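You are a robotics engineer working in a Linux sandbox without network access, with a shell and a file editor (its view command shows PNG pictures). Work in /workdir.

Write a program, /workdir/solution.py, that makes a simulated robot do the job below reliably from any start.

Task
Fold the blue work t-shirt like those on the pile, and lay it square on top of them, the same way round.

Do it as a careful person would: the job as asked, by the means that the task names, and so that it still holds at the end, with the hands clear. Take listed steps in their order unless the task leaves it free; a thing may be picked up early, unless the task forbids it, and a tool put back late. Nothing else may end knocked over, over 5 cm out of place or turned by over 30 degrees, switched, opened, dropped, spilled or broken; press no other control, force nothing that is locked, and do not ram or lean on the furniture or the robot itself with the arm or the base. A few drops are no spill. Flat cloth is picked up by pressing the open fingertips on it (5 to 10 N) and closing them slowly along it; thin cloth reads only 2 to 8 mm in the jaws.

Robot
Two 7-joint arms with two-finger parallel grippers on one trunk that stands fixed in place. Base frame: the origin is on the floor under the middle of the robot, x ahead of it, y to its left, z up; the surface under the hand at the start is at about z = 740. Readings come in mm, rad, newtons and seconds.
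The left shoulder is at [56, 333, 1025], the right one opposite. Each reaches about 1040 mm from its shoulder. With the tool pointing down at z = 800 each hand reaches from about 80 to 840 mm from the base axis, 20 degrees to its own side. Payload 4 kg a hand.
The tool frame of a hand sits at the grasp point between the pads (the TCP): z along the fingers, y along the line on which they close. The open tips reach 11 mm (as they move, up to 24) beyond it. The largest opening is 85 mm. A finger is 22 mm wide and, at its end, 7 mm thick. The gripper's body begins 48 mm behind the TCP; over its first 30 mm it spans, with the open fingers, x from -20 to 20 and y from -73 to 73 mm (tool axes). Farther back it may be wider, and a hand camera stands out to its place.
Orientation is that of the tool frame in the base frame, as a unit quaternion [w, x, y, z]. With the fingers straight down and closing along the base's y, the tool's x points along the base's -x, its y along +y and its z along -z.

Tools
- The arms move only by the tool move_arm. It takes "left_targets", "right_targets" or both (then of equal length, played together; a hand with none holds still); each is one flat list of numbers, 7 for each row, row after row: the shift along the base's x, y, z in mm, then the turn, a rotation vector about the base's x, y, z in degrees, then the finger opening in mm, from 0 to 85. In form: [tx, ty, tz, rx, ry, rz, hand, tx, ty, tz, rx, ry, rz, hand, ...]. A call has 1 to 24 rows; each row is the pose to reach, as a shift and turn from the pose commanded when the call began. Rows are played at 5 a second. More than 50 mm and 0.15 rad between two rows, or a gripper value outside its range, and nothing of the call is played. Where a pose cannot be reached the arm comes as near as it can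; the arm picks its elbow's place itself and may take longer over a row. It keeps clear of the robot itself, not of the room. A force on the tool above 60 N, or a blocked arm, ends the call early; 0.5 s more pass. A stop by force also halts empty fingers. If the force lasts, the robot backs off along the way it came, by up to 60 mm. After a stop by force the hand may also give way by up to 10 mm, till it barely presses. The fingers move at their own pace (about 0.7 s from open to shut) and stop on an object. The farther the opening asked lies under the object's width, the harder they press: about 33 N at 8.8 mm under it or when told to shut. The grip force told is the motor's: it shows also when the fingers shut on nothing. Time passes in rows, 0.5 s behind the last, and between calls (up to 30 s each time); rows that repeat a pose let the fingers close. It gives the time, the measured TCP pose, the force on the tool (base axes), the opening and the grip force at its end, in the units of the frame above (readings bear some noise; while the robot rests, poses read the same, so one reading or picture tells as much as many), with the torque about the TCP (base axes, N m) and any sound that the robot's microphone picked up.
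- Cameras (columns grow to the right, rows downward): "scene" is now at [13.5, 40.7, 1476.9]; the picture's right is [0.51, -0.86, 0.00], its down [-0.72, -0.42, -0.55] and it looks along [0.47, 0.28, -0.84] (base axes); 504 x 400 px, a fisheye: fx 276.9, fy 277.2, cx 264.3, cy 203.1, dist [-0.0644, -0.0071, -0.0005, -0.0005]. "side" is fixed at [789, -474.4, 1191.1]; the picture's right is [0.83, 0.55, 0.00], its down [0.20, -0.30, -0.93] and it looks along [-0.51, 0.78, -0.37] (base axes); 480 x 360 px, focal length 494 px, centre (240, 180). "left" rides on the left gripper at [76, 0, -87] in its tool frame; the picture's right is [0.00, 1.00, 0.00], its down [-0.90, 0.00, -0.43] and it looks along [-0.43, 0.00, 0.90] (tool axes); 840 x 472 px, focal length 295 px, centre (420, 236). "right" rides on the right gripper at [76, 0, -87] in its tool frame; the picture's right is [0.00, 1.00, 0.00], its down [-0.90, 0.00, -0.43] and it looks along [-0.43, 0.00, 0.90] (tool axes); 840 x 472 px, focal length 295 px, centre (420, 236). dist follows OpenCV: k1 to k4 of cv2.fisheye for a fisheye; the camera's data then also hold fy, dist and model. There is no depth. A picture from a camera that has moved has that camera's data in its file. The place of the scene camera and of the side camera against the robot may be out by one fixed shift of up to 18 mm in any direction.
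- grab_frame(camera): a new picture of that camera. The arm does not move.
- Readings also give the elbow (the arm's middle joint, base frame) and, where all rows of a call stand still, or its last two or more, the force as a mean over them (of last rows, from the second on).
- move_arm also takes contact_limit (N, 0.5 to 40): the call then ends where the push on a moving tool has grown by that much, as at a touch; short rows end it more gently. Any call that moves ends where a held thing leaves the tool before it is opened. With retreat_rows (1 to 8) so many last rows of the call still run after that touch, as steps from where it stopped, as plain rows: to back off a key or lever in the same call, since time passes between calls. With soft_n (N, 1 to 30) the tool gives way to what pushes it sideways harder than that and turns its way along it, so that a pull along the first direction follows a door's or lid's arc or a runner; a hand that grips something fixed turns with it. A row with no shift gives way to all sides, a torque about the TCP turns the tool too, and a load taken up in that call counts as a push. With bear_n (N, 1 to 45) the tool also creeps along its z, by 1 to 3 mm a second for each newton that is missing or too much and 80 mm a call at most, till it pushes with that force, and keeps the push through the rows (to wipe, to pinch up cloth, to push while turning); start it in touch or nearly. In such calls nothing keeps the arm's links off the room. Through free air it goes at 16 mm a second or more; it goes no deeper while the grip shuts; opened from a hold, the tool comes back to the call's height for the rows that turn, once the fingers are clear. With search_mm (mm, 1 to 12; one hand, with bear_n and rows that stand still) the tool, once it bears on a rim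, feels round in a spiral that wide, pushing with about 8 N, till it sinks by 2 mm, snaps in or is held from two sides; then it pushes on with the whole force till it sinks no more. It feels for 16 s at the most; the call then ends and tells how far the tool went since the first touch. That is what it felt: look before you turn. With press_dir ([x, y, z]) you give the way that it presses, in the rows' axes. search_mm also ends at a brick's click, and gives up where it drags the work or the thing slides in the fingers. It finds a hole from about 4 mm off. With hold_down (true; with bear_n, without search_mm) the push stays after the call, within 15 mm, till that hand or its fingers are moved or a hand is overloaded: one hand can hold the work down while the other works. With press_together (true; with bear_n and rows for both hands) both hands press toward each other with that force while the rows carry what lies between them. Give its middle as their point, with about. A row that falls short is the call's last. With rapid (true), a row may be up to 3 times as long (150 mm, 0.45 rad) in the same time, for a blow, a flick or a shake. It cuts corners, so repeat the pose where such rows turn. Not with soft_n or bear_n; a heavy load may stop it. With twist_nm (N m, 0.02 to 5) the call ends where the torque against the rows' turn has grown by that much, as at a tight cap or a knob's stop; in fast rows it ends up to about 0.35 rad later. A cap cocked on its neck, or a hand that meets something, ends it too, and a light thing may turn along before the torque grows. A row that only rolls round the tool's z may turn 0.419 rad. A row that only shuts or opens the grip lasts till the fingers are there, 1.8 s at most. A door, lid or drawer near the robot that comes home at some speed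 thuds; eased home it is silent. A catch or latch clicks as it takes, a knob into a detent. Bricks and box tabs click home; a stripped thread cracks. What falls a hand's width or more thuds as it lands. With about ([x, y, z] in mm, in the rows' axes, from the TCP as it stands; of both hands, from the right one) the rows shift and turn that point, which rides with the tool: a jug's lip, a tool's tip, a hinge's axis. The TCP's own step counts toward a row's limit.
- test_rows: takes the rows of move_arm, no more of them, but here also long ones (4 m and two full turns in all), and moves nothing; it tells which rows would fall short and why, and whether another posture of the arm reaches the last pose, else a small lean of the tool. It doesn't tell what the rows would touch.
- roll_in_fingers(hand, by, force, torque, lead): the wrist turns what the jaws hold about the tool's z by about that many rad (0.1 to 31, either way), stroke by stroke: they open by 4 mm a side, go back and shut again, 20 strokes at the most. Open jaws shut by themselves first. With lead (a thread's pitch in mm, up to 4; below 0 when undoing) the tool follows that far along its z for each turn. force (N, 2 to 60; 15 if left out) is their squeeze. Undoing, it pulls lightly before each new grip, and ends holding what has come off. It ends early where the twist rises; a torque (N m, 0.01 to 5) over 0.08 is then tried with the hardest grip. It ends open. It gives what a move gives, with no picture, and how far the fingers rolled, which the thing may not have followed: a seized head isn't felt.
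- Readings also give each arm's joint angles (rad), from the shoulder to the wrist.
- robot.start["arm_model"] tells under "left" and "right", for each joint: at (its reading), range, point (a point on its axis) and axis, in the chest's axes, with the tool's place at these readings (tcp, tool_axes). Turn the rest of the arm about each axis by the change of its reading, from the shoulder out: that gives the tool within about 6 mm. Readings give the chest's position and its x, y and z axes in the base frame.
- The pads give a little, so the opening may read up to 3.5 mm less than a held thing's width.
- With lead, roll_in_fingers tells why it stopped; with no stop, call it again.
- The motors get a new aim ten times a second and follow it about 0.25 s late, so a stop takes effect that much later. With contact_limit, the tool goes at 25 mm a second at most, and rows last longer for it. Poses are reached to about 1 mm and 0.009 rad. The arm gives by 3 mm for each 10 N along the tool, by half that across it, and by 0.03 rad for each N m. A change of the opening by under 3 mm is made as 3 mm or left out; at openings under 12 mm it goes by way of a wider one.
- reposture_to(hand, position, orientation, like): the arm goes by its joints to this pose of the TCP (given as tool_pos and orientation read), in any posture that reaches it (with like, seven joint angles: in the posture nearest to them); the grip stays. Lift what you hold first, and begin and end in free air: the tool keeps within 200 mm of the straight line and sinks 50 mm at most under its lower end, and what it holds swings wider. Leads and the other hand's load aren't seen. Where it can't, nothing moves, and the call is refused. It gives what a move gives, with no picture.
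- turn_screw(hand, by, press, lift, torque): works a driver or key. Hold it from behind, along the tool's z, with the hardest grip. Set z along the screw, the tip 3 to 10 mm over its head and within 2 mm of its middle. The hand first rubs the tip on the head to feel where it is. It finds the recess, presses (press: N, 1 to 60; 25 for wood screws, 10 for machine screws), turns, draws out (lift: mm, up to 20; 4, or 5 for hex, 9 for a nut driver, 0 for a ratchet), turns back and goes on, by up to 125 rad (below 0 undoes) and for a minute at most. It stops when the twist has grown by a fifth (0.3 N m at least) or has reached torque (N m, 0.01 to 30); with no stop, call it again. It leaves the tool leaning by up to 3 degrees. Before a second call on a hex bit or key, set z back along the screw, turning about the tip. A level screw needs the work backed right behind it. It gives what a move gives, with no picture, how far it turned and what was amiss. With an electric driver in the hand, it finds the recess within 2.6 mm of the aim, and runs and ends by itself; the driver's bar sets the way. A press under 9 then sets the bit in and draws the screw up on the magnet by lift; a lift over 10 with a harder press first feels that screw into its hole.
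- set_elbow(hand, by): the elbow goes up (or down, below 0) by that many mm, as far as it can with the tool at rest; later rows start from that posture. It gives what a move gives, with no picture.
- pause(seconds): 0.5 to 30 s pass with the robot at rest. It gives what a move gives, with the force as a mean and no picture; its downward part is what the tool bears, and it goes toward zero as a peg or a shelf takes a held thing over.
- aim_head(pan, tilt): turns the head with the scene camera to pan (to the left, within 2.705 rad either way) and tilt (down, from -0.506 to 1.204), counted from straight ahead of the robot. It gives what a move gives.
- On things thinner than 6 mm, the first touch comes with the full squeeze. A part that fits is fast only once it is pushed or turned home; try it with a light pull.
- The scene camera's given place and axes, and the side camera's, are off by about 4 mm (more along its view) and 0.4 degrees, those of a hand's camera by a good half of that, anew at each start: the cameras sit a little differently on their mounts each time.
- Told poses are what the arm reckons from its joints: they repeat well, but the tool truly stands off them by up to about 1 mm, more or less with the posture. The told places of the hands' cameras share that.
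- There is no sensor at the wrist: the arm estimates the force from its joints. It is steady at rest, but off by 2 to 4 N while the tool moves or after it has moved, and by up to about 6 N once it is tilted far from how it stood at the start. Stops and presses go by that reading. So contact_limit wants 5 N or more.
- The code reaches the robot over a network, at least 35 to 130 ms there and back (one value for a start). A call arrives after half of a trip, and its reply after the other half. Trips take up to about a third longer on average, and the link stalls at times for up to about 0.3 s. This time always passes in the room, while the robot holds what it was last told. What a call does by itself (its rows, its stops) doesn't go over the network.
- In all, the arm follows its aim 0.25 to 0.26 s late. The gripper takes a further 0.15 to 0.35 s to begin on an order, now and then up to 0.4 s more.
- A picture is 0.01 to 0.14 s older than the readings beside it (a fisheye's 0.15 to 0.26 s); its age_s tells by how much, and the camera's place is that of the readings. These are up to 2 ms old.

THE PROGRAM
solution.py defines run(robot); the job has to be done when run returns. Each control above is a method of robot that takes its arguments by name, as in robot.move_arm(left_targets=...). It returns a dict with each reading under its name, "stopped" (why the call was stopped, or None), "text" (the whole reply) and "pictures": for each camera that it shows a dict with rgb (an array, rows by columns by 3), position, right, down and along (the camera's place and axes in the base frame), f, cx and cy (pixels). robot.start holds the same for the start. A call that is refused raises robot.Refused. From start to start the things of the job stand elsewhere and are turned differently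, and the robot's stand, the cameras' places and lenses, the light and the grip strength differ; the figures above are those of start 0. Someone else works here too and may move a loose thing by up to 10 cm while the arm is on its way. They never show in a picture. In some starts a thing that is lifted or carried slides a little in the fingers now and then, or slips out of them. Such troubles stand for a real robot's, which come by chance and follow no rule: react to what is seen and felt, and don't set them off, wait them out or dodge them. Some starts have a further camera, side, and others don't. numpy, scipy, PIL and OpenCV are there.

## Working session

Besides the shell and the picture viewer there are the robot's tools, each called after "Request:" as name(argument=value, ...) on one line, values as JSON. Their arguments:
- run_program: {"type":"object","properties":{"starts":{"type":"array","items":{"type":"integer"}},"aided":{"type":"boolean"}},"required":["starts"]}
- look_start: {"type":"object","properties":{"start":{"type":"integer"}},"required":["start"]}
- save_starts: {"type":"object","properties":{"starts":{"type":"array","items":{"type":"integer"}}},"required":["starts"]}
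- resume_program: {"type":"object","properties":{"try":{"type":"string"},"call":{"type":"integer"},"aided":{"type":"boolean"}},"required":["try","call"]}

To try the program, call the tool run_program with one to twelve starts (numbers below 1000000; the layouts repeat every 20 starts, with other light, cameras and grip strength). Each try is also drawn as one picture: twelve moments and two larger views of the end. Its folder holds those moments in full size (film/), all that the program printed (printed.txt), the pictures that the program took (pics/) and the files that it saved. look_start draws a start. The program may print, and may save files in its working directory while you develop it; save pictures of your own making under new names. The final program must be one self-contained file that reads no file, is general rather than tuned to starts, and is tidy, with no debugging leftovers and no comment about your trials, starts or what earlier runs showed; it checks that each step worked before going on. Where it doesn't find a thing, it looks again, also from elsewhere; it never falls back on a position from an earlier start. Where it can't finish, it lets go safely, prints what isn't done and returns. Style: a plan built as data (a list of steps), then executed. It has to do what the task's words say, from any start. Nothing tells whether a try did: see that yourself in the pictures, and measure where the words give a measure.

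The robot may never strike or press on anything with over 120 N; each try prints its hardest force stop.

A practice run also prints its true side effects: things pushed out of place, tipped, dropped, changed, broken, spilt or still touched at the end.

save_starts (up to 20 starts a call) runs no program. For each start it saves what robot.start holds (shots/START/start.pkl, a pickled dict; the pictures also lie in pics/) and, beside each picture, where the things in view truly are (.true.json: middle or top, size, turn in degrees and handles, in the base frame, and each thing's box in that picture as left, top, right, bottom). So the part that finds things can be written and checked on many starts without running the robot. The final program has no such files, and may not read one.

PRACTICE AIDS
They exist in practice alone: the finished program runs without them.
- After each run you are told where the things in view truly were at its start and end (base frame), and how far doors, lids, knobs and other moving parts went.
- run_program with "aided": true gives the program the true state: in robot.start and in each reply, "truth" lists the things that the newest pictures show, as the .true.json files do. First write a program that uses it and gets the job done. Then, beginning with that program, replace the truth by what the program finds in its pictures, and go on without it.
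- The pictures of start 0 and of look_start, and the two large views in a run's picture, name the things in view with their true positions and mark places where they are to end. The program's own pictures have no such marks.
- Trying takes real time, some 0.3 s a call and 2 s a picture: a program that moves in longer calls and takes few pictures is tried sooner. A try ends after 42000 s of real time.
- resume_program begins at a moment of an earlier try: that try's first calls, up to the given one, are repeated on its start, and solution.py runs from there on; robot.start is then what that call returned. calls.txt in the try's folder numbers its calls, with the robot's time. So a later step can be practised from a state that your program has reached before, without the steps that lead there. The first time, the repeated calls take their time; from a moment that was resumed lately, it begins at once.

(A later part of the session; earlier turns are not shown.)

```bash
cd /workdir; sed -n 1,420p src/c_steps.py
```

```text
# ------------------------------------------------------------------ handwork

Grip = namedtuple("Grip", "place yaw tilt", defaults=(0.0,))


class Job:
    """What is known of the table, and the moves that the steps are made of."""

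    def __init__(self, robot):
        self.arms = Arms(robot)
        self.table = NOMINAL_TABLE
        self.open_x = 500.0         # hands move sideways only nearer than this
        self.near = self.far = self.left = self.right = self.middle = self.room = None
        self.pile = self.pile_top = self.pile_outline = self.stack = None
        self.pile_heading = 0.0     # as it was found
        self.pushed = 0.0           # how far the pile has been pushed to its left
        self.view = self.shirt = None
        self.heading = 0.0          # from the shirt's hem or fold toward its collar
        self.faults = []

    def way_out(self, hand):
        x, y, z = self.arms.tip(hand)
        ways = [Way(np.array([x, y, max(z, self.table + 120)]))]
        return ways + [Way(np.array([self.open_x, y, max(z, self.table + 220)]))] * int(x > self.open_x)

    def way_in(self, hand, place, yaw, opening):
        ways = self.way_out(hand)
        if np.linalg.norm(self.arms.tip(hand)[:2] - place) < 200:
            ways = ways[:1]
        elif place[0] > self.open_x:
            ways.append(Way(np.array([self.open_x, place[1], self.table + 220]), yaw, opening))
        return ways + [Way(lifted(place, self.table + 120), yaw, opening)]

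    def take_pictures(self, y):
        """Two pictures from high over the table, of its near and of its far half."""
        arms, ends = self.arms, {"left": parked("left"), "right": looking(y, 6)}
        arms.move({hand: self.way_out(hand) + [end] for hand, end in ends.items()})
        for hand, end in ends.items():
            if arms.is_wound_up(hand):
                arms.unwind(hand, end)
        near_half = arms.picture("right")
        arms.move({"right": looking(y, 28)})
        return [near_half, arms.picture("right")]

    def see_shirt(self):
        frame, length, width = self.pile
        corners = frame.at(np.array([-1, -1, 1, 1]) * (length / 2 + 12) + 6, np.array([-1, 1, 1, -1]) * (width / 2 + 10))
        for y in self.middle + self.pushed / 2 + np.array([-60, -260, 140]):
            view = TopView(self.take_pictures(y), self.table + 5)
            pile = view.hidden_by(corners, self.pile_top)
            cloth = view.cloth & ~pile
            slivers = grown(pile, 12) & ~ndimage.binary_opening(cloth, iterations=4)
            found = blobs(cloth & ~slivers, 15000)
            if found:
                self.view, self.shirt = view, Shape(found[0])
                return self.shirt
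        raise Trouble("the shirt is not to be seen")

    def see_pile(self, frame, top):
        """The outline of the pile around a rough frame."""
        for y in frame.origin[1] + np.array([0, 80]):
            pictures = self.take_pictures(y)
            view = TopView(pictures, top - 10)
            cloth = view.cloth & TopView(pictures, self.table + 8).cloth        # leaves out a flank seen aslant
            for mask in blobs(cloth & ~grown(self.shirt.mask, 10) if self.shirt else cloth, 50000):
                outline = Shape(mask)
                box = outline.box(frame)
                if 300 < box.length < 460 and 220 < box.width < 360:
                    self.view, self.pile_outline = view, outline
                    return box
        raise Trouble("the pile's outline is not to be seen")

    def is_unmoved(self, hand, place):
        """Whether the hand's camera sees the cloth around a place as it was at the last look."""
        before, now = self.view.cloth, TopView([self.arms.picture(hand)], self.view.level)
        around = (np.linalg.norm(GRID - place, axis=-1) < 55) & now.seen & ~(grown(before, 14) & grown(~before, 14))
        return (before != now.cloth)[around].sum() <= 0.3 * around.sum()

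    def set_down(self, grips, opening, freedom=45, thickness=0.0, force=7, again=False):
        """Brings the open fingertips down on places and presses them on; again is for hands that are there already."""
        arms, ends = self.arms, {}
        for hand, grip in sorted(grips.items(), key=lambda item: distance(item[0], item[1].place)):
            tip = lifted(grip.place, self.table + thickness + 7 - shortening(opening))
            beside = [arms.at[other] for other in arms.holding] + list(ends.values())
            pose, yaw = (level_pose(hand, tip, grip.yaw, freedom, grip.tilt, beside=beside) if freedom
                         else (natural_pose(hand, tip, grip.yaw), grip.yaw))
            sag = np.abs(pose.as_matrix()[2, :2]) @ [11, opening / 2 + 3]
            ends[hand] = Way(tip + [0, 0, sag], yaw, opening, pose)
        if again:
            arms.move({hand: arms.shifted(hand, [0, 0, 50]) for hand in grips})
        else:
            arms.move({hand: self.way_in(hand, end.tip[:2], end.yaw, opening) for hand, end in ends.items()})
            if not all(self.is_unmoved(hand, grip.place) for hand, grip in grips.items()):
                raise Trouble("the shirt has been moved")
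        arms.move({hand: [end._replace(tip=end.tip + [0, 0, 25]), end] for hand, end in ends.items()})
        arms.press(grips, force)

    def feel_height(self, place, about):
        arms = self.arms
        arms.move({"right": self.way_in("right", place, 0, 36) + [Way(lifted(place, about + 22))]})
        if not arms.touch_down("right", self.table - 30):
            raise Trouble("the hand found nothing under it")
        arms.press(["right"], 5)
        return arms.tip("right")[2]

    def take(self, grip_for, hands, opening, least=1.2, **setting):
        """Presses the open fingertips on the cloth and closes them along it; a hand that gets too little tries wider."""
        arms = self.arms
        for misses in range(3):
            wide = opening + 12 * misses
            self.set_down({hand: grip_for(hand, wide) for hand in hands}, wide, again=misses > 0, **setting)
            arms.shut_slowly(hands, 7)
            stuck = [hand for hand in hands if arms.squeeze(hand) < 12]
            if stuck:       # the fingers can only close up once they are off the table
                arms.move({hand: arms.shifted(hand, [0, 0, 8]) for hand in stuck}, rest=2)
            empty = [hand for hand in hands if arms.width(hand) < max(least - 0.4 * misses, 1.2)]
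            arms.holding |= set(hands) - set(empty)
            if not empty:
                return
            arms.set_fingers(empty, opening)
            hands = empty
        raise Trouble("the cloth did not come into the fingers")

    def pinch(self, grips, opening=38):
        """Pinches the cloth up at given places, and farther inside if that fails."""
        def grip_for(hand, wide):
            place, yaw, _ = grips[hand]
            return Grip(place + 0.75 * (wide - opening) * unit(self.shirt.centre - place), yaw)
        self.take(grip_for, list(grips), opening)

    def take_edges(self, spots, yaw, opening, tilt, least):
        """Takes all layers at the edge ahead of each hand's frame, with one finger just beyond that edge."""
        def grip_for(hand, wide):
            spot = spots[hand]
            beyond = self.shirt.reach(spot.at(0, [-10, 0, 10]), spot.u).max() + 8
            if spot.u[0] < -0.5:
                beyond = min(beyond, (self.near + 6 - spot.origin[0]) / spot.u[0])
            return Grip(spot.at(beyond - wide / 2), yaw, tilt * opening / wide * np.sign(wrapped(yaw - spot.angle)))
        self.take(grip_for, HANDS, opening, least, freedom=9, thickness=3, force=8)

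    def release(self, hands, opening=34, brush=(0, 0), aside=(0, 0)):
        """Opens the fingers, brushes along the cloth, rises and steps aside."""
        self.arms.set_fingers(hands, opening)
        self.arms.move({hand: [Way(self.arms.tip(hand) + lifted(shift, z)) for shift, z in
                               ((brush, 0), (brush, 85), (aside, 120))] for hand in hands})

    def hold_along(self, frame):
        """Where the hands hold along a frame's axis, and how far the left one is ahead of that."""
        left, right = (frame.local(self.arms.tip(hand))[0] for hand in HANDS)
        return (left + right) / 2, np.clip((left - right) / 2, -14, 14)

    def carry(self, path, half, yaw=None, skew=0.0, **options):
        """Moves both hands side by side along (frame, z, slope) entries.

        With skew the left hand holds that much more cloth than the mean, and the right one that much less.
        It is made up for in the direction of the slope, which is 0 ahead and 90 upward.
        """
        def way(side, frame, z, slope=90):
            ahead, up = side * skew * toward(slope)
            return Way(lifted(frame.at(ahead, side * half), z + up), None if yaw is None else frame.angle + yaw)
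        self.arms.move({hand: [way(SIDE[hand], *entry) for entry in path] for hand in HANDS}, **options)

    def fold_over(self, targets, height=20, **leaving):
        """Takes what the hands hold over in an arch to the targets, and lets go."""
        ways = {}
        for hand, target in targets.items():
            start, end = self.arms.tip(hand), lifted(target, self.table + height)
            end[2] = max(end[2], self.table + clearance(natural_pose(hand, end, self.arms.at[hand].yaw)))
            rise = np.array([0, 0, 8 + 0.38 * np.linalg.norm(end - start)])
            ways[hand] = [Way(start + share * (end - start) + up * rise)
                          for share, up in ((0.1, 0.32), (0.5, 1), (0.88, 0.36), (1, 0))]
        self.arms.move(ways, step=32)
        self.release(targets, **leaving)

    def slide(self, grips, frames, opening, thickness=5):
        """Presses the fingertips on the cloth and slides it from the first frame through the others."""
        arms, start = self.arms, frames[0]
        self.set_down(grips, opening, freedom=0, thickness=thickness, force=5)
        frames = [one.part_way(other, share) for one, other in zip(frames, frames[1:])
                  for share in np.linspace(0, 1, 2 + int(abs(other.angle - one.angle) / 16))[1:]]
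        arms.move({hand: [Way(lifted(frame.at(*start.local(grip.place)), arms.tip(hand)[2]),
                              grip.yaw + frame.angle - start.angle) for frame in frames]
                   for hand, grip in grips.items()}, step=28, bear_n=5, press_dir=DOWN)
        arms.move({hand: arms.raised(hand, 90) for hand in grips})

    def push_pile(self, shift):
        """Pushes the pile that far to its left (or right) with the sides of the open fingers."""
        arms, side = self.arms, np.sign(shift)
        box, frame = self.stack or self.pile, Frame(self.pile.frame.origin, self.pile_heading)
        frame = frame.moved(0, frame.local(box.frame.origin)[1])

        def beside(v):
            tip = lifted(frame.at(0, v), self.table - 2)
            return Way(tip, frame.angle - 90, 85, level_pose("right", tip, frame.angle - 90, 0, pitch=-15 * side)[0])
        for gap in (23, 34, 44):
            start = -side * (box.width / 2 + gap)
            entry = beside(start)
            arms.move({"right": self.way_in("right", entry.tip[:2], entry.yaw, 85)
                       + [entry._replace(tip=lifted(entry.tip, self.pile_top + 20))]})
            arms.touch_down("right", self.table - 2)
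            if arms.tip("right")[2] < self.table + 16:
                break
        else:
            raise Trouble("the fingers did not get down beside the pile")
        end = shift - side * (self.pile.width / 2 + 11)
        arms.move({"right": [beside(v) for v in np.linspace(start, end, 2 + int(abs(shift) / 55))[1:]]}, step=14)
        back = lifted(-side * 10 * frame.v, 0)
        arms.move({"right": [arms.shifted("right", back), Way(arms.tip("right") + back + [0, 0, 110])]})
        seen = self.see_pile(frame.moved(0, shift), self.pile_top)
        self.pushed += frame.local(seen.frame.origin)[1]
        return seen

    def let_go(self):
        """Lays down what is still held, on the free table if it hangs high, and takes the hands away."""
        arms, held = self.arms, sorted(self.arms.holding)
        free = [hand for hand in HANDS if hand not in held]
        arms.holding.clear()
        with suppress(Trouble):
            if free and held:
                arms.set_fingers(free, 40)
                arms.move({hand: self.way_out(hand) + [parked(hand)] for hand in free})
            if any(arms.tip(hand)[2] > self.table + 280 for hand in held):
                y = self.middle + self.pushed / 2
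                places = {hand: (self.near + 250, y + SIDE[hand] * 130 * (len(held) - 1)) for hand in held}
                arms.move({hand: Way(lifted(place, arms.tip(hand)[2])) for hand, place in places.items()})
            if held:
                arms.move({hand: arms.raised(hand, min(self.pile_top + 15 - arms.tip(hand)[2], 0)) for hand in held})
        with suppress(Trouble):
            arms.set_fingers(HANDS, 40)
            arms.move({hand: self.way_out(hand) for hand in HANDS})


# --------------------------------------------------------------------- steps

LENGTH = 678.0              # of the shirt pulled straight, from its hem to the tips of its collar
BODY = 235.0                # from its middle line to a side seam
HANG = 630.0                # from the grips at the hem to the shoulders
LAY = 630.0                 # how far the hands come back as they lay the shirt out
DRAG = 30.0                 # how far the collar is drawn over the table, so that it lies straight
BITE = 30.0                 # what the grip at the hem and the bend of the fold take of the length
# The hands' ways as they open the heap: from the table's near edge, from its middle, and over it.
OPENING = {"left": [(100, 240, 438), (20, 298, 590), (50, 298, 515), (330, 290, 350), (390, 222, 138), (390, 222, 28)],
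           "right": [(100, -180, 438), (20, -272, 550), (50, -267, 475), (335, -228, 305), (435, -238, 160), (450, -238, 80)]}
# What the laid-out shirt covers, from the middle of its collar.
OUTLINE = np.array([(u, side * v) for u, v in ((-30, 225), (-90, 270), (-220, 270), (-290, 232), (-420, 232))
                    for side in (1, -1)], float)


def survey(job):
    """Finds the pile by its print, feels the heights, and maps the free table."""
    arms = job.arms
    ahead = np.mean([arms.robot.start[hand + "_tool_pos"][1] for hand in HANDS])
    arms.unwind("left", parked("left"))
    arms.unwind("right", looking(ahead, 6))
    for y in ahead + np.array([0, -400, 400]):
        view = TopView(job.take_pictures(y), job.table + 30)
        logos = blobs(grown(view.logo, 10), 4000)
        if logos:
            break
    else:
        raise Trouble("the pile is not to be seen")
    rough = Frame(GRID[logos[0]].mean(axis=0), 0)
    job.pile_top = job.feel_height(rough.origin, job.table + 80)
    frame, length, width = job.pile = job.see_pile(rough, job.pile_top)
    job.pile_heading = frame.angle
    job.right = frame.at(np.array([-length / 2, length / 2]), width / 2 + 8)[:, 1].max()
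    job.middle = job.right + 330
    heap = job.see_shirt()
    top, rows = Shape(job.view.surface_around(heap.mask)), np.arange(-60, 61, 10.0)
    job.room = top.depth
    job.near, job.far = (heap.centre[0] + way * np.median(top.reach(Frame(heap.centre, 0).at(0, rows), [way, 0]))
                         for way in (-1, 1))
    job.left = job.middle + np.median(top.reach(Frame((job.near, job.middle), 0).at(np.arange(50, 250, 10.0)), [0, 1]))
    job.middle, job.open_x = (job.left + job.right) / 2, job.near + 400
    bare = Shape(top.mask & ~heap.mask & (GRID[..., 0] < job.open_x))
    job.table = job.feel_height(bare.points[np.argmax(bare.depth[bare.mask])], job.table + 10)
    job.see_shirt()


def is_spread(shirt):
    """Whether the shirt lies drawn out, with the two corners of its hem toward the robot."""
    across = np.subtract(*shirt.corners(0))
    return shirt.area > 110000 and 300 < np.linalg.norm(across) < 540 and abs(heading(across) - 90) < 35


def open_by_sleeves(job):
    """Lifts the heap by its two loose ends and draws it out, so that the hem comes to lie in front."""
    heap = job.shirt
    if is_spread(heap):
        return
    angle = heading(np.subtract(*heap.corners(0))) - 90
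    job.pinch({"left": Grip(heap.farthest(angle + 150, 17), 0), "right": Grip(heap.farthest(angle - 125, 11), 0)}, 40)
    origin = np.array([job.near, job.middle, job.table])
    job.arms.move({hand: [job.arms.raised(hand, 180)] + [Way(origin + point) for point in path[:2]]
                   for hand, path in OPENING.items()}, rest=8)
    job.arms.move({hand: [Way(origin + point) for point in path[2:]] for hand, path in OPENING.items()}, step=32)
    job.release(HANDS, 40)
    if not is_spread(job.see_shirt()):
        raise Trouble("the hem does not lie open")


def hem_travel(job):
    """How far the hem has to go up for the fold to leave the length of those on the pile."""
    return 2 * (LENGTH - BITE - job.pile.length)


def landing(job):
    """Where the collar can come down, within reach and clear of the things around, and how far the hands then go.

    If there is a gap before the table, the hem is to hang in it and draw the shirt smooth.
    """
    stop, wanted = (NEAREST_X, job.near + 490) if job.near > NEAREST_X + 10 else (job.near - 10, job.near + LAY)
    best, best_worth = None, -np.inf
    for x in np.arange(job.near + 490, job.far - 15 - DRAG, 10):
        for y in job.middle + np.arange(-160, 61, 5):
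            frame = Frame((x, y), heading((LAY, min(y - job.right - 255, 0))))
            gap = job.room[cell_of(frame.at(*OUTLINE.T))].min()
            reached = (all(distance(hand, frame.at(DRAG, SIDE[hand] * 200)) < 965 for hand in HANDS)
                       and distance("left", frame.at(NEAREST_X + hem_travel(job) - x, 95)) < 1005)
            worth = 2 * min(gap, 30) - abs(x - wanted) - 0.3 * abs(y - job.middle) - 300 * (gap == 0)
            if reached and worth > best_worth:
                best, best_worth = frame, worth
    if best is None:
        raise Trouble("there is no room to lay out the shirt")
    return best, max(-LAY, (stop - best.at(0, -200)[0]) / best.u[0])


def unevenness(shirt):
    """By how much the shoulders differ, and what the body and the sleeves lack of their width."""
    frame, _ = shirt.spine()
    left, right = (shirt.reach(frame.at(-200, side * np.arange(50, 231, 10.0)), frame.u) for side in (1, -1))
    sleeve, body = shirt.across(frame, -170, 60).min(), shirt.across(frame, -370, 140).sum()
    return np.abs(left - right).mean() + max(BODY + 28 - sleeve, 0) + max(2 * BODY - 4 - body, 0)


def hangs_over(job):
    frame, length = job.shirt.spine()
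    return frame.at(-length)[0] < job.near + 12


def draw_hem_up(job):
    """Slides what hangs over the table's edge well on to the table."""
    frame, _ = job.shirt.spine()
    edge = frame.moved(job.near + 55 - frame.origin[0])
    places = edge.at(0, (np.maximum(job.shirt.across(edge, 0, 40), 170) - 62) * [1, -1])
    grips = {hand: Grip(place, bearing(hand, place)) for hand, place in zip(HANDS, places)}
    job.slide(grips, [edge, edge.moved(np.clip(job.near + 100 + LENGTH - frame.origin[0], 90, 300))], 70, thickness=-2)
    job.see_shirt()


def lay_out(job):
    """Lifts the shirt by the corners of its hem and lays it toward the robot, collar first."""
    corners = job.shirt.corners(0)
    angle = heading(np.subtract(*corners)) - 90
    job.take_edges({hand: Frame(corner, angle).moved(30, -SIDE[hand] * 60, turn=SIDE[hand] * 90)
                    for hand, corner in zip(HANDS, corners)}, angle, 48, tilt=4, least=2.2)
    start, (land, end), half = Frame(np.mean([job.arms.tip(hand) for hand in HANDS], axis=0), angle), landing(job), BODY - 42
    job.carry([(start.part_way(land.moved(DRAG), share), job.table + z)
               for share, z in ((0.28, 240), (0.66, 575), (0.9, HANG + 105), (1, HANG + 45))], half, skew=4, rest=5)
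    way_down = [(DRAG - 5, HANG + 12), (-40, LAY - 25), (end + 100, end + LAY + 115), (end, end + LAY + 15), (end, 15)]
    job.carry([(land.moved(u), job.table + z) for u, z in way_down], half, skew=4, step=38)
    job.release(HANDS)
    job.see_shirt()


def lay_face_down(job):
    """Lays the shirt out, and again while it does not lie even."""
    for allowed in (16, 18, 22, 45):
        if hangs_over(job):
            draw_hem_up(job)
        if not is_spread(job.shirt):
            raise Trouble("the hem does not lie open", back_to=open_by_sleeves)
        lay_out(job)
        if (job.view.logo & job.shirt.mask).sum() * CELL ** 2 > 1000:
            raise Trouble("the shirt lies face up")
        if unevenness(job.shirt) < allowed:
            return
    raise Trouble("the shirt does not lie flat")


def fold_in(job, frame, about, spread, half, forward=None):
    """Folds in what stands out beyond half from a frame's axis, near a place along it. Tells whether anything did.

    Forward tells for each hand how far its piece is to go toward the collar on the way.
    """
    places = GRID[(job.shirt.depth > 22) & (job.room > 36)]
    u, v = frame.local(places).T
    grips, targets = {}, {}
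    for hand, side in SIDE.items():
        too_far = np.linalg.norm(places - SHOULDER[hand][:2], axis=1) > 900
        cramped = (job.room[cell_of(places + [-10, 64 * side])] < 8) & (side > 0)       # the pile on the right is low
        best = np.argmax(side * v - (u - about) ** 2 / spread - 1000 * (too_far | cramped))
        excess = side * v[best] + 22 - half
        if excess > 20:
            grips[hand] = Grip(places[best], -20 * side)
            target = frame.at(u[best] + (forward[hand] if forward else 0), v[best] - side * max(2 * (excess - 28), excess + 15))
            targets[hand] = np.maximum(target, [NEAREST_X, -np.inf])
    if grips:
        job.pinch(grips)
        for hand, target in targets.items():
            job.fold_over({hand: target}, aside=SIDE[hand] * 150 * frame.v + np.clip(-330 - about, -80, 80) * frame.u)
        job.see_shirt()
    return bool(grips)


def check_sides(job, first, last, excess):
    """Makes sure that the sides stand out by no more than excess between two shares of the length from the collar."""
    frame, length = job.shirt.spine()
    along = frame.at(-length * np.linspace(first, last, 30))
    if max(job.shirt.reach(along, side * frame.v).max() for side in (1, -1)) > job.pile.width / 2 + excess:
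        raise Trouble("a side still stands out")


def widest(job, first, last):
    """Where the shirt is widest between two shares of its length, and how much wider than the pile it is there."""
    frame, length = job.shirt.spine()
    along = -length * np.linspace(first, last, 40)
    widths = sum(job.shirt.reach(frame.at(along), side * frame.v) for side in (1, -1))
```

```bash
cd /workdir; sed -n 420,650p src/c_steps.py
```

```text
    widths = sum(job.shirt.reach(frame.at(along), side * frame.v) for side in (1, -1))
    return along[np.argmax(widths)], widths.max() - job.pile.width


def half_width(job):
    """How far from the middle line the sides are folded; the folds spread a little as they settle."""
    return job.pile.width / 2 - 8


def fold_sleeves(job):
    """Folds in the sleeves about the line from the middle of the hem to the middle of the collar."""
    frame, _ = job.shirt.spine()
    offset = job.shirt.collar_offset(frame)
    fold_in(job, frame.moved(0, offset, heading((LENGTH, offset))), -175, 150, half_width(job), dict.fromkeys(HANDS, 8))
    check_sides(job, 0.1, 0.3, 70)


def slide_up(job):
    """Slides the shirt away by its shoulders if its hem hangs over the table's edge."""
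    for allowed in (0, 32):
        frame, _ = job.shirt.spine()
        lack = max(job.near + 24 + LENGTH - frame.origin[0], 15)
        if not hangs_over(job) or lack < allowed:
            break
        goal = frame.moved(1.16 * lack)     # the fingertips slip a little on the cloth
        hand = min(HANDS, key=lambda hand: distance(hand, goal.at(-120)))
        job.slide({hand: Grip(frame.at(-120), bearing(hand, goal.at(-120)))}, [frame, goal], 85)
        job.see_shirt()
    if hangs_over(job) and job.shirt.spine()[1] < LENGTH - 70:
        raise Trouble("the hem has not come up on the table")


def fold_lower_sides(job):
    """Folds in the sides near the hem, so that their corners come to lie on it."""
    frame, length = job.shirt.spine()
    corners = frame.local(job.shirt.corners(frame.angle))[:, 0]
    fold_in(job, frame, 55 - length, 60, half_width(job) - 11, dict(zip(HANDS, np.clip(-length - corners, -35, 10))))
    check_sides(job, 0.85, 0.95, 50)


def draw_in_seams(job):
    """Takes the side seams, which lie on top now, farther in where the sides bulge between the sleeves and the hem."""
    (frame, length), half = job.shirt.spine(), half_width(job)
    waist = frame.moved(-0.53 * length)
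    edges = job.shirt.across(waist, 0, 140)
    bulging = {hand: edge for hand, edge in zip(HANDS, edges) if edge > half + 9 and edges.sum() > job.pile.width + 4}
    for hand, edge in bulging.items():
        side, near_seam = SIDE[hand], min(2 * edge - BODY + 45, edge - 22)
        job.pinch({hand: Grip(waist.at(0, side * near_seam), -20 * side)})
        job.fold_over({hand: waist.at(0, side * (near_seam - 2 * (edge - half) - 10))}, aside=side * 180 * waist.v)
    if bulging:
        job.see_shirt()


def tuck_in(job):
    """Takes in what is still too wide, and lays the loose ends that jut out at the sides inside."""
    for _ in range(2):
        about, excess = widest(job, 0.08, 0.95)
        if excess < 30 or not fold_in(job, job.shirt.spine()[0], about, 300, half_width(job)):
            break
    for hand, side in SIDE.items():
        frame, length = job.shirt.spine()
        tip, jut = job.shirt.loose_end(frame, side, 30 - length, -50)
        if jut > 12:
            job.pinch({hand: Grip(tip.at(0, -side * max(jut - 12, 6)), -90 * side)})
            job.fold_over({hand: tip.at(0, -side * (2 * jut + 32))}, aside=side * 100 * frame.v)
            job.see_shirt()
    if widest(job, 0.08, 0.95)[1] > 60:
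        raise Trouble("a side still stands out")


def fold_in_half(job):
    """Draws the hem taut toward the robot and folds it up below the collar."""
    frame, length = job.shirt.spine()
    if length > job.pile.length + 60:
        sides = {u: job.shirt.across(frame, u, 40) for u in (-100, 50 - length)}
        chest, hem = (frame.at(u, (left - right) / 2) for u, (left, right) in sides.items())
        frame, half = Frame(chest, heading(chest - hem)).moved(100), max(sides[50 - length].mean() - 24, 85)
        job.heading = frame.angle
        job.take_edges({hand: frame.moved(80 - length, side * half, turn=180) for hand, side in SIDE.items()},
                       frame.angle - 90, 58, tilt=5, least=2.9)
        held, skew = job.hold_along(frame)
        travel = hem_travel(job) - 1.5 * max(held + length - 20, 0)     # less for a hem that is held farther in
        nearest = (NEAREST_X - frame.at([skew, -skew], [half, -half])[:, 0].min()) / frame.u[0]
        farthest = next(u for u in np.arange(0, -500, -5.0) if distance("left", frame.at(u, half)) < 1005)
        taut = max(min(held - 100, farthest - travel), nearest)
        job.carry([(frame.moved(taut), job.table + 14, 0)], half, skew=skew, step=28)
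        slack = max(np.clip(LENGTH - 20 - length, 0, 35) - (held - taut), 0)
        end = min(taut + travel - slack, farthest)
        job.fold_over({hand: frame.at(end - side * skew, side * half) for hand, side in SIDE.items()}, height=30,
                      brush=22 * frame.u, aside=22 * frame.u)
        job.see_shirt()
    if abs(pack(job).length - job.pile.length) > 60:
        raise Trouble("the folded shirt has not the length of those on the pile")


def pack(job):
    return job.shirt.box(Frame(job.shirt.centre, job.heading))


def pile_shift(job, reach=1005):
    """How far the pile has to come to the left for both hands to reach over its far end."""
    frame, length, _ = job.pile
    return next(shift for shift in np.arange(0, 700, 10.0)
                if distance("left", frame.at(length / 2 + 25, shift + 105)) < reach)


def turn_round(job):
    """Turns the folded shirt on the table, a quarter at a time, till its collar lies toward the robot."""
    last_y = min(job.right + max(255, pile_shift(job) + 215), job.left - 165)
    y = min(last_y, job.left - 255)
    quarters = [([Frame((job.near + 250, y), -90)], (-115, 90), (80, -84)),
                ([Frame((job.near + 185, at), -180) for at in sorted({y, last_y})], (-115, -90), (80, 84))]
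    for goals, left, right in quarters:
        if job.heading > goals[0].angle + 20:
            frame = pack(job).frame
            job.slide({"left": Grip(frame.at(*left), 45), "right": Grip(frame.at(*right), 45)}, [frame] + goals, 40)
            job.heading = goals[0].angle
            job.see_shirt()
            if abs(pack(job).length - job.pile.length) > 60:
                raise Trouble("the shirt has not turned as it should")


def bring_pile_near(job):
    """Looks at the pile again, and pushes it toward the shirt if the left hand cannot reach over it."""
    job.pile = job.see_pile(job.pile.frame, job.pile_top)
    gap = job.pile.frame.local(job.shirt.points)[:, 1].min() - job.pile.width / 2
    shift = min(pile_shift(job), gap - 35)
    if shift > 0:
        job.pile = job.push_pile(shift + 10)
        job.see_shirt()
    if pile_shift(job, 1060) > 0:
        raise Trouble("the pile is out of reach")


def lay_on_pile(job):
    """Lifts the folded shirt by its fold and lays it on the pile, collar first and face up."""
    arms, (frame, length, width) = job.arms, pack(job)
    fold, half = frame.moved(-length / 2, turn=180), min(width / 2 - 35, 100)
    with suppress(Trouble):     # leaves room for the left arm to reach across
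        arms.unwind("right", arms.at["right"], RIGHT_ELBOW_OUT)
    job.take_edges({hand: fold.moved(-80, side * half) for hand, side in SIDE.items()}, fold.angle - 90, 52, tilt=11, least=5)
    held, skew = job.hold_along(fold)
    start, hang = fold.moved(held), np.clip(length, job.pile.length - 20, job.pile.length + 30) - 14
    end = job.pile.frame.moved(0, turn=-1.5).moved(10 - hang / 2)
    over, top = end.moved(hang + 15), job.pile_top
    job.carry([(start.moved(-10), job.table + 90, 20), (start.moved(-60), job.table + 260, 60),
               (start.moved(-60), top + hang + 34), (over.moved(-10), top + hang + 34), (over, top + hang + 24)],
              half + 2, -90, skew, step=40, rest=3)
    job.carry([(over.moved(-3), top + hang), (end.moved(60), top + 72, 150), (end, top + 15, 180)],
              half + 2, -90, skew, step=35)
    job.release(HANDS, 40)
    job.shirt, job.pile_top = None, top + 20


def check_pile(job):
    """Makes sure that the shirt lies face up on the pile, with its edges on the pile's."""
    frame, length, width = job.pile
    job.stack = job.see_pile(frame, job.pile_top)
    points = frame.local(job.pile_outline.points)
    off = np.abs(np.abs([points.min(axis=0), points.max(axis=0)]) - [length / 2, width / 2]).max()
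    if off > 25:
        job.faults.append("an edge of the shirt lies %.0f mm off the pile's" % off)
    jut = max(job.pile_outline.loose_end(frame, side, 20 - length / 2, length / 2 - 40)[1] for side in (1, -1))
    if jut > 15:
        job.faults.append("a part of the shirt sticks out by %.0f mm" % jut)
    if (job.view.logo & (np.linalg.norm(GRID - frame.origin, axis=-1) < 130)).sum() * CELL ** 2 < 1000:
        job.faults.append("the shirt's print does not show on top")


def put_pile_back(job):
    for _ in range(3):
        if abs(job.pushed) < 25:
            return
        job.stack = job.push_pile(8 * np.sign(job.pushed) - job.pushed)
    raise Trouble("the pile does not go back to its place")


PLAN = [
    ("find the pile, the shirt and the free table", survey),
    ("open the shirt by its sleeves", open_by_sleeves),
    ("lay it out face down", lay_face_down),
    ("fold in the sleeves", fold_sleeves),
    ("bring the hem on to the table", slide_up),
    ("fold in the lower sides", fold_lower_sides),
    ("draw the side seams straight", draw_in_seams),
    ("tuck in what sticks out", tuck_in),
    ("fold it in half", fold_in_half),
    ("turn it round on the table", turn_round),
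    ("bring the pile within reach", bring_pile_near),
    ("lay the shirt on the pile", lay_on_pile),
    ("check how it lies", check_pile),
    ("put the pile back in its place", put_pile_back),
]
RETRIES, MOST_SETBACKS = 2, 5


def attempt(job, step, look_first):
    try:
        if look_first:
            job.see_shirt()
        step(job)
    except (ValueError, IndexError, StopIteration) as error:
        raise Trouble("what is seen cannot be measured (%r)" % error) from error


def run(robot):
    job, setbacks, index, upset = Job(robot), Counter(), 0, False
    steps = [step for _, step in PLAN]
    while index < len(PLAN):
        name, step = PLAN[index]
        print("step:", name)
        try:
            attempt(job, step, look_first=upset and 0 < index <= steps.index(lay_on_pile))
            index, upset = index + 1, False
        except Trouble as trouble:
            print("trouble:", trouble)
            setbacks[name] += 1
            job.let_go()
            if setbacks[name] > RETRIES or sum(setbacks.values()) > MOST_SETBACKS:
                break
            index, upset = steps.index(trouble.back_to or step), True
    left_over = job.faults + [name for name, _ in PLAN[index:]]
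    print("not done: " + "; ".join(left_over) if left_over else "done")
```

```bash
cd /workdir; cat src/b_vision.py; cat exp/e49.py; ls runs | tail -20; ls runs/048_start218; cat runs/048_start218/printed.txt; head -c 1500 runs/048_start218/calls.txt
```

```text
# -------------------------------------------------------------------- vision

CELL = 2.0
GRID = np.stack(np.meshgrid(np.arange(100, 1100, CELL), np.arange(-1200, 1000, CELL), indexing="ij"), -1)
LAST_FREE_ROW = 280         # below this row of a hand's picture come its fingers


def cell_of(points):
    cells = np.round((np.asarray(points)[..., :2] - GRID[0, 0]) / CELL).astype(int)
    return tuple(np.moveaxis(np.clip(cells, 0, np.array(GRID.shape[:2]) - 1), -1, 0))


def filled(polygon):
    mask = np.zeros(GRID.shape[:2], np.uint8)
    return cv2.fillPoly(mask, [np.int32(np.stack(cell_of(polygon)[::-1], -1))], 1) > 0


def grown(mask, by):
    return ndimage.distance_transform_edt(~mask) * CELL <= by


def blobs(mask, least_area):
    """The connected parts of a mask, the largest first."""
    labels, _ = ndimage.label(mask)
    areas = np.bincount(labels.ravel())[1:] * CELL ** 2
    return [labels == i + 1 for i in np.argsort(-areas) if areas[i] >= least_area]


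class TopView:
    """Pictures laid flat on one level and joined into a map."""

    def __init__(self, pictures, level):
        self.eyes = np.array([picture["position"] for picture in pictures], float)
        self.level = level
        self.rgb = np.zeros(GRID.shape[:2] + (3,), np.float32)
        best = np.zeros(GRID.shape[:2])
        for picture in pictures:
            rays = np.dstack([GRID, np.full(best.shape, level)]) - picture["position"]
            depth = np.maximum(rays @ picture["along"], 1)
            column = picture["cx"] + picture["f"] * (rays @ picture["right"]) / depth
            row = picture["cy"] + picture["f"] * (rays @ picture["down"]) / depth
            rgb = np.float32(picture["rgb"])
            margin = np.min([column, rgb.shape[1] - 1 - column, row, LAST_FREE_ROW - row], axis=0)
            better = margin > best
            self.rgb[better] = cv2.remap(rgb, np.float32(column), np.float32(row), cv2.INTER_LINEAR)[better]
            best = np.maximum(best, margin)
        self.seen = best > 0
        red, green, blue = np.moveaxis(self.rgb, -1, 0)
        self.warmth = (red - blue) / (red + blue + 20)
        cloth_warmth = np.median(np.append(self.warmth[self.warmth < -0.25], -0.25))
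        dye = ndimage.binary_opening((self.warmth < 0.42 * cloth_warmth) & (blue > green))
        self.cloth = ndimage.binary_fill_holes(dye)
        self.logo = self.cloth & ~dye & (green > 1.5 * np.median(green[dye] if dye.any() else 0))

    def hidden_by(self, corners, top):
        """What a block with these corners, standing on the map's level, covers in it."""
        tops = [eye[:2] + (corners - eye[:2]) * (eye[2] - self.level) / (eye[2] - top) for eye in self.eyes]
        return filled(cv2.convexHull(np.float32(np.vstack([corners, *tops])))[:, 0])

    def surface_around(self, mask):
        """The stretch of bare top, of one colour, that a thing lies on, with the thing."""
        ring = grown(mask, 40) & ~grown(self.cloth, 10) & self.seen
        hue = self.rgb[..., 0] / (self.rgb[..., 1] + 10)
        alike = self.seen
        for colour, spread in ((self.warmth, 0.07), (hue, 0.12)):
            alike = alike & (np.abs(colour - np.median(colour[ring])) < spread)
        top = blobs(ndimage.binary_opening(alike | grown(mask, 20), iterations=3), 0)[0]
        return ~np.any(blobs(~top, 2500), axis=0)


Box = namedtuple("Box", "frame length width")


class Shape:
    """A piece of cloth as seen from above."""

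    def __init__(self, mask):
        self.mask, self.points = mask, GRID[mask]
        self.centre, self.area = self.points.mean(axis=0), len(self.points) * CELL ** 2
        self.depth = ndimage.distance_transform_edt(mask) * CELL

    def farthest(self, angle, inset=0.0):
        """The point farthest along a heading of those that lie at least inset inside."""
        points = GRID[self.depth > inset]
        along = points @ toward(angle)
        return points[along > along.max() - CELL].mean(axis=0)

    def reach(self, origins, direction):
        """How far the cloth goes on from each origin in a direction."""
        inside = self.mask[cell_of(np.asarray(origins)[..., None, :] + np.outer(np.arange(800), direction))]
        return np.argmin(inside, axis=-1).astype(float)

    def across(self, frame, u, band):
        """How far the cloth goes to the left and to the right of a frame's axis, over a band around u."""
        along = frame.at(u + np.arange(-band / 2, band / 2 + 1, 10))
        return np.array([np.median(self.reach(along, side * frame.v)) for side in (1, -1)])

    def corners(self, angle, inset=0.0):
        """The left and the right corner, as seen along a heading, of the end that lies the other way."""
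        for _ in range(2):
            left, right = self.farthest(angle + 135), self.farthest(angle - 135)
            angle = heading(left - right) - 90
        return self.farthest(angle + 135, inset), self.farthest(angle - 135, inset)

    def spine(self):
        """The line of symmetry of a shirt that lies with its collar away: a frame at the collar, and the length."""
        frame, along = Frame(self.centre, 0), np.arange(-340, 341, 10.0)
        for _ in range(3):
            left, right = (self.reach(frame.at(along), side * frame.v) for side in (1, -1))
            back, front = (np.median(self.reach(frame.at(0, [-60, 0, 60]), side * frame.u)) for side in (-1, 1))
            rows = (along > 50 - back) & (along < front - 70)
            slope, offset = stats.siegelslopes((left - right)[rows] / 2, along[rows])[:2]
            frame = frame.moved(0, offset, np.degrees(slope))
        top = self.reach(frame.at(0, np.arange(-100, 101, 5.0)), frame.u).max()
        return frame.moved(top), top + back

    def collar_offset(self, frame):
        """How far to the left of the spine the collar's middle lies, going by its two tips; 0 if they do not show."""
        across = np.arange(-170, 171, 2.0)
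        outline = self.reach(frame.at(-130, across), frame.u)
        sharpness = np.minimum(2 * outline[9:-9] - outline[:-18] - outline[18:], 35)
        middle, half = np.meshgrid(np.arange(-50, 51, 2.0), np.arange(56, 71, 2.0))
        score = sum(np.interp(middle + side * half, across[9:-9], sharpness) for side in (1, -1))
        return middle.flat[np.argmax(score)] if score.max() > 36 else 0.0

    def loose_end(self, frame, side, first, last):
        """The tip of what juts out most from one side along a stretch of a frame's axis, and how far it does."""
        along = np.arange(first, last, 4.0)
        edge = self.reach(frame.at(along), side * frame.v)
        jut = edge - ndimage.grey_opening(edge, 30)
        most = np.argmax(jut)
        return frame.moved(along[most], side * edge[most]), jut[most]

    def box(self, frame):
        """The rectangle of a folded shirt around a rough frame; it takes in the collar's tips."""
        along = np.arange(-100, 101, 10.0)
        for _ in range(3):
            left, right = (self.reach(frame.at(along), side * frame.v) for side in (1, -1))
            front, back = (self.reach(frame.at(0, along), side * frame.u) for side in (1, -1))
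            slope = np.mean([np.median(edge[10:] - edge[:-10]) for edge in (left, -right, back)]) / 100
            front, back, left, right = front.max(), np.median(back), np.median(left), np.median(right)
            frame = Frame(frame.at((front - back) / 2, (left - right) / 2), frame.angle + np.degrees(slope))
        return Box(frame, front + back, left + right)
CASES = [(258, -305, -6, 88), (235, -330, -3, 95), (250, -350, -5, 86), (235, -385, -3, 95), (300, -200, 0, 92), (285, -230, 3, 88),
         (300, -300, 0, 88), (245, -10, -5, 86), (235, -45, -3, 95), (300, -20, 0, 90), (320, -170, 0, 90), (320, 140, 4, 90)]
def hem_test(like):
    def test(job):
        arms = job.arms
        arms.press = lambda *a: None
        job.is_unmoved = lambda *a: True
        def look(y):
            ends = {"left": parked("left"), "right": looking(y, 6)}
            arms.move({hand: job.way_out(hand) + [end] for hand, end in ends.items()})
            for hand, end in ends.items():
                if arms.is_wound_up(hand): arms.unwind(hand, end)
            arms.move({"right": looking(y, 28)})
        def say(tag):
            r = arms.reading
            print("  ##", tag, "gap", [round(float(np.linalg.norm(arms.measured(h)[0] - arms.tip(h))), 1) for h in HANDS],
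                  "elbow r", r["right_elbow"], "J", np.array(r["right_joint angles"]), "l", r["left_elbow"], np.array(r["left_joint angles"]))
        for x, y, a, half in CASES:
            print("## case", x, y, a, half)
            f = Frame((x, y), a)
            try:
                look(y - 50)
                job.table = 745.0
                job.set_down({h: Grip(f.at(-5, s * 200) * [1, 1], -20 * s) for h, s in SIDE.items()}, 38)
                arms.move({"right": [Way(lifted(f.at(0, -120), 830)), Way(lifted(f.at(0, -45), 765)), Way(lifted(f.at(0, -45), 850)), Way(lifted(f.at(80, -195), 885))],
                           "left": Way(lifted(f.at(80, 230), 885))})
                look(y - 50); say("look")
                if like: arms.unwind("right", arms.at["right"], like); say("unwound")
                job.set_down({h: Grip(f.at(0, s * half), a - 90, 5) for h, s in SIDE.items()}, 58, freedom=9, thickness=0); say("down")
                near = (NEAREST_X - f.at(0, np.array([-half, half]))[:, 0].min()) / f.u[0]
                job.carry([(f.moved(near), 755, 0)], half, step=28); say("taut")
                arms.move({h: [Way(arms.tip(h) + lifted(55 * f.u, 70)), Way(arms.tip(h) + lifted(280 * f.u, 228))] for h in HANDS}, step=32); say("arch")
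            except Trouble as t:
                print("## TROUBLE", t); say("stuck")
                for _ in range(3):
                    with suppress(Trouble): look(y - 50)
            with suppress(Trouble):
                look(y - 50)
                arms.unwind("right", looking(y - 50, 6))
    return test
EXP = {15: [hem_test(None)], 95: [hem_test(RIGHT_ELBOW_OUT)], 115: [hem_test([-0.6, 0.45, -0.5, 1.4, 0.1, 1.4, 0])]}
047_start182
047_start187
047_start191
047_start194
047_start195
048_start201
048_start203
048_start205
048_start206
048_start208
048_start209
048_start210
048_start212
048_start213
048_start216
048_start217
048_start218
049_start115
049_start15
049_start95
calls.txt
film
film.png
pics
printed.txt
solution.py
step: find the pile, the shirt and the free table
step: open the shirt by its sleeves
step: lay it out face down
step: fold in the sleeves
step: bring the hem on to the table
step: fold in the lower sides
step: draw the side seams straight
step: tuck in what sticks out
step: fold it in half
trouble: an arm did not get through (42 mm short)
step: fold it in half
trouble: an arm did not get through (871 mm short)
step: fold it in half
trouble: an arm did not get through (177 mm short)
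not done: fold it in half; turn it round on the table; bring the pile within reach; lay the shirt on the pile; check how it lies; put the pile back in its place
1 5.9 s reposture_to
2 13.5 s reposture_to
3 14.5 s move_arm
4 14.7 s grab_frame
5 16.0 s move_arm
6 16.1 s grab_frame
7 20.6 s move_arm
8 24.1 s move_arm
9 25.4 s move_arm
10 28.1 s move_arm
11 28.2 s grab_frame
12 29.8 s move_arm
13 30.0 s grab_frame
14 33.6 s move_arm
15 33.8 s grab_frame
16 35.0 s move_arm
17 35.1 s grab_frame
18 39.4 s move_arm
19 41.5 s move_arm
20 42.7 s move_arm
21 46.0 s move_arm
22 46.1 s grab_frame
23 47.5 s move_arm
24 47.6 s grab_frame
25 53.9 s move_arm
26 54.0 s grab_frame
27 54.3 s grab_frame
28 55.6 s move_arm
29 56.9 s move_arm
30 64.7 s move_arm
31 65.9 s move_arm
32 71.4 s move_arm
33 72.4 s move_arm
34 78.0 s move_arm
35 79.1 s move_arm
36 80.5 s move_arm
37 82.1 s move_arm
38 88.3 s move_arm
39 89.4 s move_arm
40 89.5 s grab_frame
41 91.5 s move_arm
42 91.7 s grab_frame
43 97.1 s move_arm
44 97.2 s grab_frame
45 97.5 s grab_frame
46 99.0 s move_arm
47 100.2 s move_arm
48 108.1 s move_arm
49 114.4 s move_arm
50 117.5 s move_arm
51 123.2 s move_arm
52 124.9 s move_arm
53 126.3 s move_arm
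54 128.5 s move_arm
55 134.0 s move_arm
56 134.2 s grab_frame
57 135.5 s move_arm
58 135.6 s grab_frame
59 142.0 s move_arm
60 142.2 s grab_frame
61 142.7 s grab_frame
62 144.8 s move_arm
63 146.0 s move_arm
64 154.1 s move_arm
65 155.4 s move_arm
66 158.5 s move_arm
67 160.7 s move_arm
68 163.5 s move_arm
69 166.5 s move_arm
70 168.5 s move_arm
71 170.6 s move_arm
72 176.4 s move_arm
73 176.6 s grab_frame
74 177.8 s move_arm
75 177.9 s grab_frame
76 181.6
```

```bash
cd /workdir; sed -n 76,200p runs/048_start218/calls.txt | paste - - - - ; ls runs/048_start218/pics | grep png | paste - - - - - -; cat dev/exp.py; cat src/dev_tail.py; ls dev exp
```

```text
76 181.6 s move_arm	77 181.7 s grab_frame	78 183.3 s move_arm	79 184.6 s move_arm
80 185.6 s move_arm	81 186.7 s move_arm	82 190.9 s move_arm	83 191.0 s grab_frame
84 192.4 s move_arm	85 192.5 s grab_frame	86 197.8 s move_arm	87 197.9 s grab_frame
88 198.2 s grab_frame	89 199.5 s move_arm	90 200.8 s move_arm	91 208.5 s move_arm
92 210.4 s move_arm	93 212.3 s move_arm	94 213.7 s move_arm	95 216.0 s move_arm
96 218.3 s move_arm	97 219.6 s move_arm	98 222.4 s move_arm	99 227.4 s move_arm
100 227.6 s grab_frame	101 228.8 s move_arm	102 229.0 s grab_frame	103 233.3 s move_arm
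104 233.4 s grab_frame	105 234.8 s move_arm	106 236.0 s move_arm	107 243.1 s move_arm
108 244.8 s move_arm	109 246.8 s move_arm	110 248.2 s move_arm	111 250.8 s move_arm
112 255.1 s move_arm	113 255.2 s grab_frame	114 256.5 s move_arm	115 256.7 s grab_frame
116 263.4 s move_arm	117 263.6 s grab_frame	118 263.9 s grab_frame	119 266.0 s move_arm
120 267.3 s move_arm	121 269.5 s move_arm	122 271.4 s move_arm	123 272.8 s move_arm
124 274.1 s move_arm	125 275.6 s move_arm	126 276.4 s move_arm	127 278.2 s move_arm
128 279.1 s move_arm	129 282.6 s move_arm	130 288.1 s move_arm	131 288.2 s grab_frame
132 289.7 s move_arm	133 289.8 s grab_frame	134 298.5 s move_arm	135 299.9 s move_arm
136 301.0 s move_arm			
000_left.png	000_right.png	000_scene.png	000_side.png	006_right.png	008_right.png
015_right.png	017_right.png	020_right.png	022_right.png	029_right.png	031_right.png
034_left.png	035_right.png	052_right.png	054_right.png	057_left.png	058_right.png
073_right.png	075_right.png	078_left.png	079_right.png	094_right.png	096_right.png
098_right.png	105_right.png	107_right.png	110_left.png	111_right.png	125_right.png
127_right.png	130_right.png	140_right.png	142_right.png	145_left.png	146_right.png
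160_right.png	162_right.png				
# usage: exp.py extra.py  -> solution.py that skips the survey and runs EXP[start] (a list of step functions)
import sys,pickle,re
exec(open('/workdir/dev/vt.py').read().split("def pics")[0].split("exec(compile")[1].split("\n",1)[1])
src=''.join(open('/workdir/src/'+f).read() for f in ('a_base.py','b_vision.py','c_steps.py'))
extra=open(sys.argv[1]).read()
g={}; exec(src+extra,g); ks=list(g['EXP'])
poses={k:[float(x) for h in ('left','right') for x in pickle.load(open(f'/workdir/shots/{k}/start.pkl','rb'))[h+'_tool_pos']] for k in ks}
src+=f'''
_POSES, _OFF, VARIANTS = {poses}, {OFF}, {{}}
_real_survey = survey
def survey(job):
    arms = job.arms; dx, dy = _OFF[_K % 20]
    job.table, job.pile_top = 741.0, 778.0
    job.pile = Box(Frame((481 + dx, -351 + dy), 0.5), 357.0, 275.0); job.pile_heading = 0.5
    job.near, job.far, job.left, job.right = 299 + dx, 990 + dx, 460 + dy, -203 + dy
    job.middle, job.open_x = (job.left + job.right) / 2, job.near + 400
    arms.unwind("left", parked("left")); arms.unwind("right", looking(job.middle - 60, 6))
    job.see_shirt()
    job.room = Shape(job.view.surface_around(job.shirt.mask)).depth
{extra}
'''+open('/workdir/src/dev_tail.py').read().replace('''    print("variant"''','''    globals()["_K"] = k
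    PLAN[:] = [("setup", survey)] + [(f.__name__, f) for f in EXP[k]]
    if lay_on_pile not in EXP[k]: globals()["lay_on_pile"] = lambda job: None; PLAN.append(("end", globals()["lay_on_pile"]))
    print("variant"''')
open('/workdir/solution.py','w').write(src); print(ks)

# ======================= development only =======================
import time as _time, traceback as _tb
_LOG = open("log.txt", "w")
def print(*a):
    _LOG.write(" ".join(str(np.round(x, 1).tolist() if isinstance(x, (np.ndarray, float, np.floating)) else x) for x in a) + "\n"); _LOG.flush()
class _Spy:
    def __init__(s, robot):
        s._r, s.start, s.Refused, s._n, s._t = robot, robot.start, robot.Refused, 0, _time.time()
    def __getattr__(s, name):
        def call(**kw):
            import sys
            f, names = sys._getframe(1), []
            while f and len(names) < 2:
                if f.f_code.co_name not in ("_play", "move", "<genexpr>", "call", "picture", "set_fingers", "<dictcomp>", "press", "shut_slowly", "_call", "take"): names.append(f.f_code.co_name)
                f = f.f_back
            if names[-1] == "lay_on_pile" and not getattr(_Spy, "aimed", 0):
                _Spy.aimed = 1; s._r.aim_head(pan=-0.65, tilt=0.6); s._n += 1
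            r = getattr(s._r, name)(**kw); s._n += 1
            if name == "aim_head": return r
            if name == "grab_frame":
                for t in r.get("truth", []) or []:
                    if "work" in t["name"] and r["pictures"][kw["camera"]]["along"][0] > 0 and r["pictures"][kw["camera"]]["position"][2] > 1300:
                        print("     truth", {k: np.round(v).astype(int).tolist() for k, v in t.items() if k in ("centre", "size", "own_corners", "neck", "top_z", "yaw")}, t.get("lies_open"), "pic", s._n)
                return r
            out = f"{s._n} [{names[1] if len(names) > 1 else ''}.{names[0]}] real {_time.time() - s._t:.0f} t {r['t']:.1f} " + ("TOUCH" if "changed by" in (r["stopped"] or "") else (r["stopped"] or "")[:80])
            for h in HANDS:
                if h + "_targets" in kw or kw.get("hand") == h:
                    w, x, y, z = r[h + "_orientation"]; R = Rotation.from_quat([x, y, z, w])
                    out += f" | {h[0]} {np.round(np.array(r[h + '_tool_pos']) + R.apply([0, 0, TIP])).astype(int).tolist()} lean {np.degrees(np.arccos(min(1, -R.apply([0, 0, 1])[2]))):.0f} F {r[h + '_wrist_force']} w {r[h + '_grip_width']} g {r[h + '_finger_force']}"
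                    j = r[h + "_joint angles"]
                    if max(abs(j[0]), abs(j[2]), abs(j[4]), abs(j[6]) - 0.8) > 2 or j[1] < -0.5: out += f" J {np.round(j, 1).tolist()}"
            extra = [l for l in r["text"].split("\n") if "short" in l or "sound" in l or "microphone" in l or "could not" in l]
            print(out, *(extra or ()))
            if names[0] == "carry" and kw["left_targets"][-7:] == kw["left_targets"][-14:-7]: s._r.grab_frame(camera="scene"); s._n += 1
            return r
        return call
_run = run
def run(robot):
    p = list(robot.start["left_tool_pos"]) + list(robot.start["right_tool_pos"])
    k = min(_POSES, key=lambda k: sum(abs(a - b) for a, b in zip(_POSES[k], p)), default=None)
    globals().update(VARIANTS.get(k, {}))
    print("variant", k, VARIANTS.get(k))
    try:
        _run(_Spy(robot))
    except Exception:
        print(_tb.format_exc())
dev:
build.sh
checks.py
cmp.py
collar.py
collar2.py
collar3.py
cs.py
dry.py
e1.py
e10.py
e11.py
e2.py
e3.py
e4.py
e5.py
e6.py
e7.py
e8.py
e9.py
ends.py
exp.py
geo.py
ghost.py
grips.py
gs.py
half.py
hemview.py
hf.py
hl.py
lays.py
lens.py
lg.sh
lib0.py
lib1.py
lib2.py
lib3.py
looks.py
mk.sh
mont.py
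o1.py
pilelook.py
place.py
prof.py
res.py
room.py
seq.py
sl.py
slant.py
spine.py
stages.py
stand.py
sym.py
views.py
vt.py
wid.py
zoom.py

exp:
e39.py
e40.py
e41.py
e43.py
e49.py
```

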